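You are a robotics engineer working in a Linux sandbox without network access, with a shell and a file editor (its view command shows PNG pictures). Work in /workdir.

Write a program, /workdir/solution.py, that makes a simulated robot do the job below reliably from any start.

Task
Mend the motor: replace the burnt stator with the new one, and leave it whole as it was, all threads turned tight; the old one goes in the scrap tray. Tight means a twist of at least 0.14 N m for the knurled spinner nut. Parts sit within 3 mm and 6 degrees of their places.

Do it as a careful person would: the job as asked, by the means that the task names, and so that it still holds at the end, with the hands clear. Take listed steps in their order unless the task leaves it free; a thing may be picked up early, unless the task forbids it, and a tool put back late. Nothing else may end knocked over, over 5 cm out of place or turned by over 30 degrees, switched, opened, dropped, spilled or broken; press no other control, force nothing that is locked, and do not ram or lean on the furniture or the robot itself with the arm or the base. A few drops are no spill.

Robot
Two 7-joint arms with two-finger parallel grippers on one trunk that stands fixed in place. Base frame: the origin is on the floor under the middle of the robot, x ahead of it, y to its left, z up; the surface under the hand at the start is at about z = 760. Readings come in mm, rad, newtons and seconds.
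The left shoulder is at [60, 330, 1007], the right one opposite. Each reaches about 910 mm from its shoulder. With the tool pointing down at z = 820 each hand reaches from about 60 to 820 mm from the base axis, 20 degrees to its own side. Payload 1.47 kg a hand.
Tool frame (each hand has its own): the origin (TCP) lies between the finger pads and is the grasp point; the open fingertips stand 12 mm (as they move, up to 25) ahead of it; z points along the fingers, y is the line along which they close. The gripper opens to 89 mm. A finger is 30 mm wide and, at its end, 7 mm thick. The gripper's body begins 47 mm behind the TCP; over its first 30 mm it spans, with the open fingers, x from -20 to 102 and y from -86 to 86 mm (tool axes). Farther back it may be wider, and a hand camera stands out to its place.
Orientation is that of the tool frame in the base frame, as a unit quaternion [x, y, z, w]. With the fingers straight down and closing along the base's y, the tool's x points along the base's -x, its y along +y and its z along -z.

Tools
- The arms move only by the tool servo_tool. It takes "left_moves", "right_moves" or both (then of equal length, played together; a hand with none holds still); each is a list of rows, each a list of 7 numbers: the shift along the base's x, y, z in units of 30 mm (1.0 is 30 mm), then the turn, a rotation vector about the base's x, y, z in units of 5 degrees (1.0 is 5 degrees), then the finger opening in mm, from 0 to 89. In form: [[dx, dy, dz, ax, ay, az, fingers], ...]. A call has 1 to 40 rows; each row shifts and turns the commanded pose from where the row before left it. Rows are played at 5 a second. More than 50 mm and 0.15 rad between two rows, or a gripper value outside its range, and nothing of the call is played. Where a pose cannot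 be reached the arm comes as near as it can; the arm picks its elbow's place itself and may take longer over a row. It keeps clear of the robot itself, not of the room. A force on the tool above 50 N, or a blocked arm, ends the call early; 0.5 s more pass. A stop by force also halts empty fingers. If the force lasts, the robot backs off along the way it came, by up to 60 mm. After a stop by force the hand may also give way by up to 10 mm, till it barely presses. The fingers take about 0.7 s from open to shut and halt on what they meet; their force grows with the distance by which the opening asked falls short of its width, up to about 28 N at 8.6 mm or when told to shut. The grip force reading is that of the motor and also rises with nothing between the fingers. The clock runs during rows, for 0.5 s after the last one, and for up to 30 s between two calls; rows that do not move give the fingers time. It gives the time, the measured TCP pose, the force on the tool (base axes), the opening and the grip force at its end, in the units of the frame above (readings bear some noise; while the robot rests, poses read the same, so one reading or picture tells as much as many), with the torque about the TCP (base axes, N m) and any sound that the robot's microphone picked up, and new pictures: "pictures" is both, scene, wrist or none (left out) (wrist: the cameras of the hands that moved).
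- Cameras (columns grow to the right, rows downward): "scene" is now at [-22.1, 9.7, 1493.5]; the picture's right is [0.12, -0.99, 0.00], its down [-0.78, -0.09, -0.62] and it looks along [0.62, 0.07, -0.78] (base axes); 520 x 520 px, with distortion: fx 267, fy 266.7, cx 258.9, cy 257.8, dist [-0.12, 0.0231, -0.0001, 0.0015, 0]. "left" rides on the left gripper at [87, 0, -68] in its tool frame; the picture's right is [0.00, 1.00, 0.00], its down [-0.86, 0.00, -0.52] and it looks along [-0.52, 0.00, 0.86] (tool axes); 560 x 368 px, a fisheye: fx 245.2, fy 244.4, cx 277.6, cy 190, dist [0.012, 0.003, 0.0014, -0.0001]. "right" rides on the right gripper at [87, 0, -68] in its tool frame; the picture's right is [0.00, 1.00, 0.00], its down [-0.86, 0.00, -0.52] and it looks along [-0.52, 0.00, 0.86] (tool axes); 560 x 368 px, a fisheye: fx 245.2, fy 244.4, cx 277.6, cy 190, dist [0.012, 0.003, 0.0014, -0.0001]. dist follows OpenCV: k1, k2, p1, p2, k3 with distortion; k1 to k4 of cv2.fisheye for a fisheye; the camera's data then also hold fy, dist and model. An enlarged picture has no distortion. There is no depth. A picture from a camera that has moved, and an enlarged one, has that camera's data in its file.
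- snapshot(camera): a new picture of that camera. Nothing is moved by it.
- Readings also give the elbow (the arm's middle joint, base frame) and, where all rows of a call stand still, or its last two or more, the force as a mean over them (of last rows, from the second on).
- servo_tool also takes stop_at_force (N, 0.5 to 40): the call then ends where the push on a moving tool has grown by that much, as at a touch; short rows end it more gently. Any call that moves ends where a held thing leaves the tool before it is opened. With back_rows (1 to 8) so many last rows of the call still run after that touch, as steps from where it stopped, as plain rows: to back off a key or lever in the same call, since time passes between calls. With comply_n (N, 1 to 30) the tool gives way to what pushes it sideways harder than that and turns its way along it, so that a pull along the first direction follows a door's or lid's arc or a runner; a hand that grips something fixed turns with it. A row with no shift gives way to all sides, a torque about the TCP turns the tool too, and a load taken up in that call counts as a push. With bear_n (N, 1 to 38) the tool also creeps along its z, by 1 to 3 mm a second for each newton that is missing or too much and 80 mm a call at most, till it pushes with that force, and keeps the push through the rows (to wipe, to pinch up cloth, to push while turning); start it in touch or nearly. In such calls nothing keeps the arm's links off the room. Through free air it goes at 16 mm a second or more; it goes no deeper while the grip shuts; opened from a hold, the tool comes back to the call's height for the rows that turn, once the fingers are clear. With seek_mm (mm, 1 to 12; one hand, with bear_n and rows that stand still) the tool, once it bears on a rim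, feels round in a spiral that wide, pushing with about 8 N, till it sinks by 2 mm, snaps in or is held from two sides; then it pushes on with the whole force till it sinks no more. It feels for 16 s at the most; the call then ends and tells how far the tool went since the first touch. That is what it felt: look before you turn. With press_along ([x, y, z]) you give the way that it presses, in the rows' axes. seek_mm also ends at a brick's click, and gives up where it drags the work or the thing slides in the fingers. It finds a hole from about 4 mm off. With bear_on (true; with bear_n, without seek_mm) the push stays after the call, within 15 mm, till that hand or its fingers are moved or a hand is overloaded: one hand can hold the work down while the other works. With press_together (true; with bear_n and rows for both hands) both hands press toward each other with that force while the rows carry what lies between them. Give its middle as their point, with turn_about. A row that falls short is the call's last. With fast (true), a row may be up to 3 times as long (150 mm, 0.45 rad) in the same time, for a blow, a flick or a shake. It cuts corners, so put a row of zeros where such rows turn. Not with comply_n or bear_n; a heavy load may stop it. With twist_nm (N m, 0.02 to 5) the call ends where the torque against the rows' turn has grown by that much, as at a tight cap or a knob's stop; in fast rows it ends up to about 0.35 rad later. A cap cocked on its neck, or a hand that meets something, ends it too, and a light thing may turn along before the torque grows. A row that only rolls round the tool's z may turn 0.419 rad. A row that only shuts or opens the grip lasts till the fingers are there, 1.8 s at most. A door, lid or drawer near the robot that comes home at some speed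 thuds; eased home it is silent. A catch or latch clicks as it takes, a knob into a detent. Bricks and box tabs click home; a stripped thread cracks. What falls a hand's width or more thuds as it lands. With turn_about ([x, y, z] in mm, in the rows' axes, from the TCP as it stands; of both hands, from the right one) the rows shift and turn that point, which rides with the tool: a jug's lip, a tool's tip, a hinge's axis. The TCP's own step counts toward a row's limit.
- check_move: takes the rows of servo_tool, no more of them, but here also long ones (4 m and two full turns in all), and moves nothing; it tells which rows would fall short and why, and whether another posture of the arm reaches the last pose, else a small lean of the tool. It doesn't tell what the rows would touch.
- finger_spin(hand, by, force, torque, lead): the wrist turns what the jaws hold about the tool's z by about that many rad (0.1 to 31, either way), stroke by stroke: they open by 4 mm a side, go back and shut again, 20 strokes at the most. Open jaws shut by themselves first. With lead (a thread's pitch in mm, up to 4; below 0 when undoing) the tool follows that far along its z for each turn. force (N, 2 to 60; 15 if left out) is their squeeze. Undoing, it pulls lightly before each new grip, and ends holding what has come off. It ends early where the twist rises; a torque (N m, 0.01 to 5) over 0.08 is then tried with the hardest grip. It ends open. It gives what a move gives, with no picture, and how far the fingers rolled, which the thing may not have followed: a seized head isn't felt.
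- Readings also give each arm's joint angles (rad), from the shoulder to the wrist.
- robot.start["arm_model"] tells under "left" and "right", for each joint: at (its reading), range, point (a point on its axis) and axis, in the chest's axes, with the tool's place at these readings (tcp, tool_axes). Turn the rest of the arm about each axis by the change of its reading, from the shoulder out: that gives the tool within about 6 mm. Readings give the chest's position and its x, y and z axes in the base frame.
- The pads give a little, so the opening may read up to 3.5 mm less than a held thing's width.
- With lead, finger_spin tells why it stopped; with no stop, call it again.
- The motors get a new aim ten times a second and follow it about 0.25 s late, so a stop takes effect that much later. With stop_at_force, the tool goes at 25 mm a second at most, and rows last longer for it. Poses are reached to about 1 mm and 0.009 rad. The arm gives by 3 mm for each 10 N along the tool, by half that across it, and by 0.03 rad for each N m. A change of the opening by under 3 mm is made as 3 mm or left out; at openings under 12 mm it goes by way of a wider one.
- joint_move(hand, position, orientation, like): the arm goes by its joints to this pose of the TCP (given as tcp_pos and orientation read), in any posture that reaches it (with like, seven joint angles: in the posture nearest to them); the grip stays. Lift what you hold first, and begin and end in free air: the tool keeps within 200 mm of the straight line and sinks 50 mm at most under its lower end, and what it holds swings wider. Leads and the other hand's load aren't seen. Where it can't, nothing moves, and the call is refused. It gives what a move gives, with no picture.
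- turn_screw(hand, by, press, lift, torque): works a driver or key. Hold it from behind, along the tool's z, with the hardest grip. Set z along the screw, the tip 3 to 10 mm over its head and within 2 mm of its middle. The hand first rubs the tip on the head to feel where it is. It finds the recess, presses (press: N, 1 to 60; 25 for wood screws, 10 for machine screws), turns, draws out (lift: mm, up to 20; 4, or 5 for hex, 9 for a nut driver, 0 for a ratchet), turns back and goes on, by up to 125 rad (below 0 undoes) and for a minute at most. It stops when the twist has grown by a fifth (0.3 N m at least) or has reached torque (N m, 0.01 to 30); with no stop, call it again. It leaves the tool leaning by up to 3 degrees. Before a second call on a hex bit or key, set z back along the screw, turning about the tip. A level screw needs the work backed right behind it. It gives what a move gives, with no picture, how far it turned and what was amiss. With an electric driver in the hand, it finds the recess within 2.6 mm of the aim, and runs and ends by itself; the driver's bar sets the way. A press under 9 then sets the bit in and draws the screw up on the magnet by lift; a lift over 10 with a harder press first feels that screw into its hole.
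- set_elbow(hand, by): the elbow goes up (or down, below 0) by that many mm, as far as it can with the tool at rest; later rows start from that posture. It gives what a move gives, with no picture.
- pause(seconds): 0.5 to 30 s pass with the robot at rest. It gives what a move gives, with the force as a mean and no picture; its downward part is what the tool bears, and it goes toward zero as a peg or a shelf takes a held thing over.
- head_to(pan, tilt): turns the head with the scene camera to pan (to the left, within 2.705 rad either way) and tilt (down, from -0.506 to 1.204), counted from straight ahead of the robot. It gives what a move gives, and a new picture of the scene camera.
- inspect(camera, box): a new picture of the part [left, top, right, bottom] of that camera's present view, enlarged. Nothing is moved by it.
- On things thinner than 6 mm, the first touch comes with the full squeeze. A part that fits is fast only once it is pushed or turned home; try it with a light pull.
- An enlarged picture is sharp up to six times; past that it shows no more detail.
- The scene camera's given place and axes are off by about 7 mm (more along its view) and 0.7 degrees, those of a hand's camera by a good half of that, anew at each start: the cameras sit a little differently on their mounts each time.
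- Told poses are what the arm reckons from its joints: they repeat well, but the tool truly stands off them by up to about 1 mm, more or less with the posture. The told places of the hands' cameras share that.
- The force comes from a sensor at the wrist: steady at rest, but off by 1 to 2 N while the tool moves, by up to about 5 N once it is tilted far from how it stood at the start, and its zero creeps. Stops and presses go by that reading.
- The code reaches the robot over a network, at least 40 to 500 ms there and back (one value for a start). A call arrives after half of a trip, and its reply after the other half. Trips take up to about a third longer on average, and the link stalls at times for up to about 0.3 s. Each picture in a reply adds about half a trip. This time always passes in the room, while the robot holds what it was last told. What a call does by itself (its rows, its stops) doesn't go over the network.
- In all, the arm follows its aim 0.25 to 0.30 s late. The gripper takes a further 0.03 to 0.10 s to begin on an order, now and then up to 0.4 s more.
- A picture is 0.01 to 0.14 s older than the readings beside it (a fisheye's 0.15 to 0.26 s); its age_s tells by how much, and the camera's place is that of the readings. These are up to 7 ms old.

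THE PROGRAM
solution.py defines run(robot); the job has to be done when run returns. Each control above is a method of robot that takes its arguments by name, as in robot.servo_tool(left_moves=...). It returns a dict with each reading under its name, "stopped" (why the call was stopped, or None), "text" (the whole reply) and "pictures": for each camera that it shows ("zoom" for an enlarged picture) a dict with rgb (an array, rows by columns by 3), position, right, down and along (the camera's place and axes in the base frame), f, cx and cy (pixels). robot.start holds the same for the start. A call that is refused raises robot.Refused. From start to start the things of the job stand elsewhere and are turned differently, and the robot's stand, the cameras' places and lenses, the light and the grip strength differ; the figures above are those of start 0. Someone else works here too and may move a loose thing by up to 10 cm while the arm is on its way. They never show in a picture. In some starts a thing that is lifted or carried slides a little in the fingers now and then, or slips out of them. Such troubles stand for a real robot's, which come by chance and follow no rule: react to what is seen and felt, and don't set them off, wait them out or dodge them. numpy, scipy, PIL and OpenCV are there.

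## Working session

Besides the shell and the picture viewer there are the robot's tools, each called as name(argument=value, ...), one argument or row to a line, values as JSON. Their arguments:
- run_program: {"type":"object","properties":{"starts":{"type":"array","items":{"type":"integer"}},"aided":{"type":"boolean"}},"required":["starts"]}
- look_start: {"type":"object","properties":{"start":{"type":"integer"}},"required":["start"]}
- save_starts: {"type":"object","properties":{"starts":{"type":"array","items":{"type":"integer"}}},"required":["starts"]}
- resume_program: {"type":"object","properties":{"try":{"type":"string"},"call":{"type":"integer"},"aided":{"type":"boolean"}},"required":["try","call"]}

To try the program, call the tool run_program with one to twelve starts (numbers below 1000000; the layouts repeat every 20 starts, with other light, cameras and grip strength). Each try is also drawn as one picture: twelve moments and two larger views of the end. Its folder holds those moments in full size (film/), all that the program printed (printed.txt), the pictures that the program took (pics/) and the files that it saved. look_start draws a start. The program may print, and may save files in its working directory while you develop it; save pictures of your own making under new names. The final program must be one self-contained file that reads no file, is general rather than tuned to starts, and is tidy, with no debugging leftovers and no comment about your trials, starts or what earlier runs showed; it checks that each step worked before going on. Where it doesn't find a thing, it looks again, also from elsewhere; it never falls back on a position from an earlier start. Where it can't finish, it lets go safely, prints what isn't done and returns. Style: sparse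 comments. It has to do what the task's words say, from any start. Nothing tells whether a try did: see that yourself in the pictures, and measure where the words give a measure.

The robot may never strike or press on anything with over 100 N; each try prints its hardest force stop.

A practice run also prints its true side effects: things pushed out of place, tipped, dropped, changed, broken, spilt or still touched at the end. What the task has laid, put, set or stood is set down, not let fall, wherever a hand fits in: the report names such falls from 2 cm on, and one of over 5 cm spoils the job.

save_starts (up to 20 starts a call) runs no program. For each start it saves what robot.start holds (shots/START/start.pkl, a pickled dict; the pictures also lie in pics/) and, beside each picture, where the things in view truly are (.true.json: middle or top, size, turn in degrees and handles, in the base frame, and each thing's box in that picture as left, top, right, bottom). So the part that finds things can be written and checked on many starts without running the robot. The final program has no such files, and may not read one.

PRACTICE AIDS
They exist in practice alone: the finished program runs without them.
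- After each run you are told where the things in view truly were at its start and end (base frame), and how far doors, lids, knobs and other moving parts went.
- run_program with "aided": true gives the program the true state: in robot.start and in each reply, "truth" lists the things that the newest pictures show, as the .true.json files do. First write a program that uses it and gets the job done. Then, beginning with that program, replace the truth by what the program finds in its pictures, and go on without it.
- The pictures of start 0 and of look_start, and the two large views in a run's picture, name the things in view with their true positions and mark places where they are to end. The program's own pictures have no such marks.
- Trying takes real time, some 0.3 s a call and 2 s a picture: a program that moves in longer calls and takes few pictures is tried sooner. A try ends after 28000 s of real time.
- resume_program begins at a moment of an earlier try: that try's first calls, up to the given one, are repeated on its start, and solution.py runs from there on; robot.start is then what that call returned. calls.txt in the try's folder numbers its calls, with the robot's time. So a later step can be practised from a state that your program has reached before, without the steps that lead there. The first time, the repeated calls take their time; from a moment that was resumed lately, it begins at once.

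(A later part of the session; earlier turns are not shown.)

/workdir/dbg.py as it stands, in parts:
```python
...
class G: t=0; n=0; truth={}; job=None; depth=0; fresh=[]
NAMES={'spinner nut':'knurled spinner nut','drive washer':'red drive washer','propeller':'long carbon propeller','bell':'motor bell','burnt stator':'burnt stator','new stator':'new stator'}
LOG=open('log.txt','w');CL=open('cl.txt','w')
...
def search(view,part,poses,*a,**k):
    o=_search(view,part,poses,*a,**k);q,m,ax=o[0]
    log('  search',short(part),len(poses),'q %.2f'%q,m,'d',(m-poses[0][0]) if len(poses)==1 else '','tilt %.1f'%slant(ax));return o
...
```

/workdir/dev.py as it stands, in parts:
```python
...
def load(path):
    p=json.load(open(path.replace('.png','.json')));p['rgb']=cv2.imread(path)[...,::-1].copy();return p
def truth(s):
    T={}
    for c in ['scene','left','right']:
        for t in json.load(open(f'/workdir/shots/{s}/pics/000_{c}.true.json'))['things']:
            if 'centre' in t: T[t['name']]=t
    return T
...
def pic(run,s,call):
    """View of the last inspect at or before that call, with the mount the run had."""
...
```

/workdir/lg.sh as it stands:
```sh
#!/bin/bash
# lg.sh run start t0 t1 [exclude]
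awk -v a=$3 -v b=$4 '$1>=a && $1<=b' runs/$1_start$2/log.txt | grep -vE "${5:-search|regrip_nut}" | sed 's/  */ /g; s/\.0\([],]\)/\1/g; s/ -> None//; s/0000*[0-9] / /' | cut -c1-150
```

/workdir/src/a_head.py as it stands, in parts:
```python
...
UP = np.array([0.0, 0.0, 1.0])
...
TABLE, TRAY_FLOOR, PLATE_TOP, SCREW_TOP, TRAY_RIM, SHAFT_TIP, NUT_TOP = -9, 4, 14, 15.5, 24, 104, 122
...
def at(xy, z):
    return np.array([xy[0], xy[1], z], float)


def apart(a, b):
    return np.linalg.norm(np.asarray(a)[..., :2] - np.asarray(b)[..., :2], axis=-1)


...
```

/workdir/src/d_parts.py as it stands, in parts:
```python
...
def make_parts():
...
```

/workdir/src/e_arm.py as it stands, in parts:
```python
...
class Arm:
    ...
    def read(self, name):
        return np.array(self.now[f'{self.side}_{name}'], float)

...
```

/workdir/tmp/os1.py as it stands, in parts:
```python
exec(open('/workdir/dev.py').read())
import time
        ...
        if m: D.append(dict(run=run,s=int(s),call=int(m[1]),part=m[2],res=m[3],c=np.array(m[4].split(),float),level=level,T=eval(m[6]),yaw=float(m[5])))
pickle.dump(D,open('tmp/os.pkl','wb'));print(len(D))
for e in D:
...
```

```bash
cd /workdir && for p in washer propeller burnt nut; do echo $p; grep " $p " tmp/os1.out | awk '{print $7}' | sort -n | tr '\n' ' '; echo; done; grep -E " propeller " tmp/os1.out | head -12
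cat > tmp/os2.py <<'EOF'
exec(open('/workdir/dev.py').read())
import collections
P={p.name.split()[-1] if 'stator' not in p.name else p.name.split()[0]:p for p in make_parts()}
D=pickle.load(open('tmp/os.pkl','rb'));R=collections.defaultdict(list)
order=['nut','washer','propeller','bell','burnt']
for e in D[::2]:
    v=pic(e['run'],e['s'],e['call'])('L')
    shown='burnt' if e['part']=='new' else e['part']
    for name in order[:order.index(shown)]+(['new'] if e['part']=='burnt' else []):
        part=P[name];seated=part.seat+part.height/2
        c=at(e['c'],e['level']+seated)
        heights=np.arange(0,SHAFT_TIP-part.seat+1,0.8)[:,None]*UP
        q,m,_=search(v,part,[(c,UP)],heights,1.0,slack=(0.8,0.8,2))[0]
        R[e['part'],name].append((round(q,2),round(float(apart(m,c)),1),round(m[2]-c[2],1)))
for k in R: print(k,[tuple(map(float,x)) for x in sorted(R[k])[::-1][:4]])
EOF
python tmp/os2.py
```

```text
washer
0.66 0.66 0.68 0.68 0.68 0.69 0.70 0.70 0.71 0.71 0.72 0.72 0.72 0.72 0.73 0.73 0.73 0.73 0.74 0.74 0.75 0.76 0.76 0.77 0.77 0.77 0.77 0.77 0.78 0.78 0.79 
propeller
0.42 0.43 0.43 0.44 0.44 0.45 0.45 0.45 0.46 0.47 0.47 0.47 0.48 0.49 0.50 0.51 0.52 0.52 0.52 0.53 0.53 0.53 0.53 0.54 0.54 0.55 0.56 0.56 0.57 0.57 0.57 0.58 
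burnt
0.56 0.60 0.60 0.60 0.61 0.62 0.63 0.65 0.65 0.66 0.66 0.67 0.68 0.69 0.70 0.70 0.70 
nut

018 10 91 propeller -0.05 q 0.45 [ 0.12 -0.07 -0.01] dyaw 0.2 (0.2)
018 10 99 propeller 0.08 q 0.45 [-0.03 -0.02  0.13] dyaw 0.4 (0.4)
018 10 226 propeller 0.05 q 0.44 [ 0.4  -0.07 -0.13] dyaw 0.4 (0.4)
018 13 91 propeller 0.00 q 0.51 [-0.42 -0.04 -0.29] dyaw -0.2 (-0.2)
018 13 230 propeller -0.28 q 0.46 [-0.28 -0.01 -0.29] dyaw 0.1 (0.2)
018 15 90 propeller -0.96 q 0.57 [-0.09  0.05 -0.88] dyaw 0.3 (0.3)
018 15 202 propeller 0.17 q 0.52 [ 0.33 -0.22 -0.21] dyaw 0.2 (0.2)
018 17 95 propeller -0.48 q 0.56 [-0.11 -0.1  -0.59] dyaw 0.6 (0.5)
018 17 227 propeller -0.76 q 0.56 [-0.19 -0.06 -0.79] dyaw 0.8 (0.8)
018 19 91 propeller -0.47 q 0.54 [-0.05  0.05 -0.28] dyaw 0.8 (0.8)
018 19 239 propeller 0.35 q 0.52 [ 0.08 -0.18  0.1 ] dyaw 0.9 (0.9)
018 2 94 propeller -0.91 q 0.57 [-0.04  0.02 -0.82] dyaw 0.7 (0.7)
('washer', 'nut') [(0.1, 0.5, 1.8), (0.09, 0.4, 2.9), (0.09, 0.2, 1.9), (0.09, 0.1, 3.2)]
('propeller', 'nut') [(0.11, 0.4, 10.2), (0.09, 0.2, 8.9), (0.09, 0.2, 5.9), (0.09, 0.1, 2.1)]
('propeller', 'washer') [(0.13, 0.1, -0.4), (0.12, 0.2, 0.0), (0.12, 0.2, -0.7), (0.12, 0.1, 0.2)]
('burnt', 'nut') [(0.18, 0.1, 3.4), (0.16, 0.0, 2.0), (0.15, 0.2, 3.7), (0.15, 0.2, 2.1)]
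('burnt', 'washer') [(0.09, 0.2, 7.8), (0.09, 0.2, 7.7), (0.09, 0.1, 8.0), (0.09, 0.1, 7.9)]
('burnt', 'propeller') [(0.3, 0.2, 1.7), (0.25, 0.3, 1.5), (0.25, 0.1, 2.2), (0.24, 0.2, 1.9)]
('burnt', 'bell') [(0.21, 0.1, 2.2), (0.2, 0.2, 1.8), (0.19, 0.2, 2.5), (0.19, 0.2, 1.4)]
('burnt', 'new') [(0.28, 0.4, -1.0), (0.28, 0.4, -1.3), (0.28, 0.1, -1.1), (0.27, 0.3, -0.9)]
('bell', 'nut') [(0.17, 0.3, -1.1), (0.13, 0.5, -1.4), (0.12, 0.4, 8.3), (0.12, 0.3, -1.3)]
('bell', 'washer') [(0.1, 0.1, 2.5), (0.1, 0.0, 2.9), (0.09, 0.1, 3.1), (0.09, 0.1, -0.1)]
('bell', 'propeller') [(0.27, 0.5, -0.9), (0.27, 0.3, -0.5), (0.26, 0.1, 2.8), (0.26, 0.0, -0.3)]
('new', 'nut') [(0.16, 0.1, -0.1), (0.15, 0.1, 5.5), (0.14, 0.3, 5.3), (0.14, 0.3, 5.2)]
('new', 'washer') [(0.11, 0.1, 0.4), (0.09, 0.2, 7.5), (0.09, 0.2, 2.5), (0.09, 0.2, 0.1)]
('new', 'propeller') [(0.28, 0.2, 1.9), (0.26, 0.2, 15.9), (0.25, 0.1, 2.2), (0.24, 0.3, 1.6)]
('new', 'bell') [(0.25, 0.2, 1.7), (0.23, 0.1, 2.4), (0.21, 0.1, 3.1), (0.2, 0.4, 1.3)]
```

```bash
cd /workdir && for f in runs/0{1[0-9]}_start*/log.txt; do grep -nE "left the tool|SOUND" $f | sed "s|^|$(dirname $f | sed 's/runs.//') |" | sed 's/  */ /g' | cut -c1-150; done; python - <<'EOF'
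exec(open('/workdir/dev.py').read())
for s in (0,3,8):
    for k,t in truth(s).items(): print(s,k,t.get('centre'),t.get('size'),t.get('yaw'))
    print()
EOF
```

```text
0 new stator [460.0, 29.0, 777.0] [41.0, 41.0, 16.0] -173.0
0 motor bell [557.0, 146.0, 831.0] [48.0, 48.0, 25.0] -90.0
0 long carbon propeller [557.0, 146.0, 849.0] [216.0, 23.0, 11.0] -90.0
0 red drive washer [557.0, 146.0, 859.0] [22.0, 22.0, 8.0] -90.0
0 knurled spinner nut [557.0, 146.0, 877.0] [24.0, 24.0, 28.0] -90.0
0 scrap tray [577.0, -116.0, 781.0] [100.0, 84.0, 24.0] -90.0
0 lid [734.0, -105.0, 866.0] [118.0, 118.0, 10.0] -90.0
0 propeller tub [734.0, -105.0, 814.0] [110.0, 110.0, 107.0] -90.0
0 thrust stand [557.0, 146.0, 821.0] [130.0, 96.0, 104.0] -90.0
0 teal kit board [557.0, 146.0, 764.0] [660.0, 200.0, 9.0] -90.0

3 new stator [438.0, 40.0, 777.0] [41.0, 41.0, 16.0] 120.0
3 motor bell [457.0, 196.0, 831.0] [48.0, 48.0, 25.0] -90.0
3 long carbon propeller [457.0, 196.0, 849.0] [216.0, 23.0, 11.0] -90.0
3 red drive washer [457.0, 196.0, 859.0] [22.0, 22.0, 8.0] -90.0
3 knurled spinner nut [457.0, 196.0, 877.0] [24.0, 24.0, 28.0] -90.0
3 burnt stator [457.0, 196.0, 828.0] [41.0, 41.0, 16.0] -90.0
3 lid [634.0, -55.0, 866.0] [118.0, 118.0, 10.0] -90.0
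3 thrust stand [457.0, 196.0, 821.0] [130.0, 96.0, 104.0] -90.0
3 teal kit board [457.0, 196.0, 764.0] [660.0, 200.0, 9.0] -90.0
3 scrap tray [477.0, -66.0, 781.0] [100.0, 84.0, 24.0] -90.0
3 propeller tub [634.0, -55.0, 814.0] [110.0, 110.0, 107.0] -90.0
3 motor leaflet [675.0, 196.0, 875.0] [360.0, 173.0, 231.0] -90.0
3 mug [740.0, -172.0, 807.0] [116.0, 78.0, 95.0] 0.0

8 new stator [577.0, -35.0, 777.0] [41.0, 41.0, 16.0] -125.0
8 motor bell [557.0, 96.0, 831.0] [48.0, 48.0, 25.0] -90.0
8 long carbon propeller [557.0, 96.0, 849.0] [216.0, 23.0, 11.0] -90.0
8 red drive washer [557.0, 96.0, 859.0] [22.0, 22.0, 8.0] -90.0
8 knurled spinner nut [557.0, 96.0, 877.0] [24.0, 24.0, 28.0] -90.0
8 burnt stator [557.0, 96.0, 828.0] [41.0, 41.0, 16.0] -90.0
8 thrust stand [557.0, 96.0, 821.0] [130.0, 96.0, 104.0] -90.0
8 teal kit board [557.0, 96.0, 764.0] [660.0, 200.0, 9.0] -90.0
8 scrap tray [577.0, -166.0, 781.0] [100.0, 84.0, 24.0] -90.0
8 lid [734.0, -155.0, 866.0] [118.0, 118.0, 10.0] -90.0
8 motor leaflet [775.0, 96.0, 875.0] [360.0, 173.0, 231.0] -90.0
grep: runs/0{1[0-9]}_start*/log.txt: No such file or directory
```

```bash
cd /workdir && for f in runs/01[0-9]_start*/log.txt; do d=$(dirname $f); grep -E "left the tool" $f | while read t n rest; do echo "== $d $t $n"; grep -B1 -A1 -E "^[0-9.]+ $n " $d/cl.txt | sed 's/  */ /g' | cut -c1-110; grep -A12 "$t $n" $f | grep -E "AGAIN|examine|on_shaft|spot" | head -3 | sed 's/  */ /g'| cut -c1-140; done; done
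```

```text
== runs/018_start10 180.8 #95
178.5 #94 l servo 1 [456.8 193.7 870.4] F [0.2 0.3 0.1] M [-0.01, -0.08, -0.01] w 22.0 j7 108 el 313 
180.8 #95 l servo 9 [456.8 193.9 906.1] F [-0.4 0.4 -0.1] M [-0.06, -0.06, -0.01] w 0.0 j7 107 el 314 stopped 
182.2 #96 l pause 0 [456.8 193.9 906. ] F [-0.4 0.4 -0.2] M [-0.04, -0.06, -0.02] w 0.0 j7 107 el 314 
 182.2 #96 !! AGAIN the propeller slipped out of the fingers
 184.7 #99 on_shaft propeller -> 0.08 [457. 194.3] yaw 90.4 T ([457.0, 195.0, 849.0], -90.0, 0)
 198.2 #106 !! AGAIN the propeller slipped out of the fingers
== runs/018_start10 196.7 #105
194.2 #104 l servo 1 [456.7 194. 927.1] F [-0.4 0.4 -0.1] M [-0.05, -0.06, -0.01] w 22.0 j7 107 el 315 
196.7 #105 l servo 10 [492.6 404.3 894.3] F [-0.3 0.4 0.3] M [-0.04, -0.06, -0.01] w 0.0 j7 80 el 339 stopped 
198.2 #106 l pause 0 [492.5 404.3 894.2] F [-0.3 0.5 0. ] M [-0.06, -0.04, -0.01] w 0.0 j7 80 el 338 
 198.2 #106 !! AGAIN the propeller slipped out of the fingers
 200.8 #109 spot propeller -> [492.5 413.8 774.6] T ([493.0, 414.0, 774.0], -96.0, 0)
 205.3 #112 examine L propeller -> True [492.6 413.3 774.5] yaw 83.9 tilt 0.0 T ([493.0, 414.0, 774.0], -96.0, 0)
== runs/019_start101 293.2 #188
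292.5 #187 l servo 2 [542.5 356.7 815.6] F [0.5 0. 0.1] M [0.01, 0.07, -0.01] w 21.5 j7 73 el 278 
293.2 #188 l servo 3 [542.3 356.3 836. ] F [ 0.5 -0.5 -0.4] M [0.06, 0.08, -0.01] w 0.0 j7 75 el 284 stopped i
294.3 #189 l pause 0 [542.4 356.3 836.2] F [ 0.5 -0.2 -0.1] M [0.03, 0.08, -0.01] w 0.0 j7 75 el 284 
 294.3 #189 !! AGAIN the propeller slipped out of the fingers
 296.6 #192 spot propeller -> [541.1 356.7 774.8] T ([541.0, 356.0, 774.0], -93.0, 0)
 300.1 #195 examine L propeller -> True [541.5 356. 774.9] yaw 87.6 tilt 0.0 T ([541.0, 356.0, 774.0], -93.0, 0)
== runs/019_start112 138.6 #76
136.9 #75 l servo 13 [500.9 395.9 829.9] F [0. 0.4 0.1] M [-0.06, -0.01, 0.01] w 23.9 j7 79 el 335 
138.6 #76 l servo 15 [504.7 395.7 820.9] F [-3. 0.4 8.5] M [-0.05, 0.02, 0.0] w 0.0 j7 79 el 335 stopped in ro
139.8 #77 l pause 0 [504.8 395.7 820.8] F [-3.1 0.2 7.9] M [0.0, -0.03, 0.01] w 0.0 j7 79 el 335 
 139.8 #77 !! AGAIN the spinner nut slipped out of the fingers
 143.6 #81 spot nut -> [504.5 395.1 783.3] T ([505.0, 396.0, 783.0], -46.0, 0)
 147.0 #84 examine L nut -> True [504.3 394.9 783.4] yaw -62.3 tilt 0.0 T ([505.0, 396.0, 783.0], -46.0, 0)
== runs/019_start112 446.2 #253
440.6 #251 l pause 0 [557.3 -5.4 941.8] F [-1.4 -0.1 0.2] M [0.02, -0.2, 0.01] w 88.9 j7 -43 el 287 
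446.2 #253 l servo 11 [690.6 20.1 865.6] F [-3. 1.2 3.6] M [-0.06, -0.14, -0.02] w 67.1 j7 -140 el 251 stopped
447.5 #254 l pause 0 [690.6 20.2 865.9] F [-2.8 1.2 3.6] M [-0.05, -0.11, -0.02] w 67.1 j7 -140 el 251 
 447.5 #255 examine L bell -> False [712.4 8.9 772.8] yaw 30.1 tilt 0.0 T ([557.0, 246.0, 831.0], -90.0, 0)
```

```bash
cd /workdir && for r in 018_start10 018_start19 019_start108; do echo $r; grep -E "examine L propeller|missed" runs/$r/log.txt | sed 's/  */ /g' | cut -c1-140 | head -5; done; echo 103;  grep -E "(examine L|spot) new" runs/019_start103/log.txt | sed 's/  */ /g' | cut -c1-140 | head -4; ./lg.sh 019 116 239 270 | head; sed -n '/^239.7/,/^270/p' runs/019_start116/cl.txt | head -3; awk '$1>236 && $1<270' runs/019_start116/cl.txt | sed 's/  */ /g' | cut -c1-130
```

```text
018_start10
 205.3 #112 examine L propeller -> True [492.6 413.3 774.5] yaw 83.9 tilt 0.0 T ([493.0, 414.0, 774.0], -96.0, 0)
 214.2 #117 !! AGAIN the propeller was missed
 222.1 #123 examine L propeller -> True [446.7 418.8 774.5] yaw 83.9 tilt 0.0 T ([447.0, 420.0, 774.0], -96.0, 0)
 227.8 #127 examine L propeller -> True [446.8 418.8 774.5] yaw 83.9 tilt 0.0 T ([447.0, 420.0, 774.0], -96.0, 0)
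 378.7 #212 examine L propeller -> True [492.3 403.7 774.5] yaw 89.8 tilt 0.0 T ([492.0, 405.0, 774.0], -90.0, 0)
018_start19
 357.9 #206 examine L propeller -> True [691. 406.1 774.3] yaw 90.3 tilt 0.0 T ([691.0, 406.0, 774.0], -90.0, 0)
 365.9 #211 !! AGAIN the propeller was missed
 373.1 #217 examine L propeller -> True [637.2 412.7 774.3] yaw 90.7 tilt 0.0 T ([637.0, 412.0, 774.0], -90.0, 0)
 378.2 #221 examine L propeller -> True [637.5 412.2 774.3] yaw 90.7 tilt 0.0 T ([637.0, 412.0, 774.0], -90.0, 0)
019_start108
 327.5 #196 examine L propeller -> True [593.5 306.5 775.4] yaw 90.2 tilt 0.0 T ([592.0, 306.0, 774.0], -90.0, 0)
 335.3 #201 !! AGAIN the propeller was missed
 343.1 #207 examine L propeller -> True [534.7 281.8 775.4] yaw 92.1 tilt 0.0 T ([534.0, 282.0, 774.0], -88.0, 0)
 348.1 #211 examine L propeller -> True [535.2 281.6 775.4] yaw 92.3 tilt 0.0 T ([534.0, 282.0, 774.0], -88.0, 0)
 354.8 #216 !! AGAIN the propeller was missed
103
 190.1 #115 spot new -> [438.3 40.1 775.1] T ([438.0, 40.0, 777.0], 120.0, 0)
 232.8 #140 examine L new -> False [438.3 40.1 775.1] yaw 0.0 tilt 0.0 T ([501.0, 53.0, 777.0], 121.0, 0)
 236.1 #143 spot new -> [502.1 52.8 775.3] T ([501.0, 53.0, 777.0], 121.0, 0)
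 242.4 #146 examine L new -> True [501.8 53.3 777.2] yaw 0.7 tilt 0.0 T ([501.0, 53.0, 777.0], 121.0, 0)
 239.7 #130 spot bell -> [673.9 -83.3 773.4] T ([506, 146, 831], -90, 0)
 253.9 #134 adjust R -> True 1 [4] [-1.2 1.1 -3.7] [ 0.1 -0.8 2.8] [505.8 144.9] -0.25
 258.6 #137 adjust R -> True 2 [4, 4] [ 0.1 1.8 -3.8] [ 1.3 -3.1 1.8] [505.8 144.9] -0.25
 267.9 #140 !! AGAIN the right hand did not get to its place
 267.9 #140 > set_aside bell
239.7 #129 l pause 0 [ 505.1 -104.3  942.8] F [0.1 0.2 0.3] M [-0.02, 0.02, -0.01] w 88.8 j7 132 el 183  
245.5 #131 l servo 15 [ 330.1  449.3 1079.4] F [0.  0.3 0.6] M [-0.03, 0.01, -0.02] w 88.8 j7 154 el 409  
252.4 #132 r servo 26 [506.3 144.6 995.6] F [0.2 0.1 0.2] M [-0.02, 0.04, -0.01] w 79.9 j7 152 el -203  
238.2 #128 l servo 14 [ 504.5 -104.7 942.2] F [0.1 0. 0. ] M [0.0, 0.02, -0.01] w 88.8 j7 132 el 183 
239.7 #129 l pause 0 [ 505.1 -104.3 942.8] F [0.1 0.2 0.3] M [-0.02, 0.02, -0.01] w 88.8 j7 132 el 183 
245.5 #131 l servo 15 [ 330.1 449.3 1079.4] F [0. 0.3 0.6] M [-0.03, 0.01, -0.02] w 88.8 j7 154 el 409 
252.4 #132 r servo 26 [506.3 144.6 995.6] F [0.2 0.1 0.2] M [-0.02, 0.04, -0.01] w 79.9 j7 152 el -203 
253.9 #133 l pause 0 [ 330.2 449. 1079.4] F [ 0.6 -0.1 0.3] M [0.01, 0.1, -0.02] w 88.8 j7 154 el 409 
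257.2 #135 r servo 4 [506. 145. 935.2] F [0.4 0.1 0.2] M [-0.02, 0.06, 0.0] w 79.9 j7 116 el -221 
258.6 #136 l pause 0 [ 330.1 449.1 1079.4] F [0.4 0.3 0.2] M [-0.04, 0.07, -0.02] w 88.8 j7 154 el 409 
264.9 #138 r servo 21 [675.9 -83.2 889.8] F [-3.7 -5.5 36.3] M [-0.59, 0.33, -0.08] w 65.7 j7 -131 el -348 
266.4 #139 r servo 6 [676.2 -83.7 891. ] F [ 0.3 -1.3 4. ] M [-0.08, 0.04, -0.06] w 63.1 j7 -132 el -345 stopped in row 3 (right h
267.9 #140 r servo 6 [676.9 -83.5 892.3] F [-2. -1.1 6.1] M [-0.12, 0.1, -0.01] w 57.5 j7 -132 el -346 stopped in row 3 (right han
269.8 #141 r servo 1 [676.4 -83.3 925. ] F [0.3 0.2 0.2] M [-0.02, 0.05, 0.0] w 63.6 j7 -134 el -332 
```

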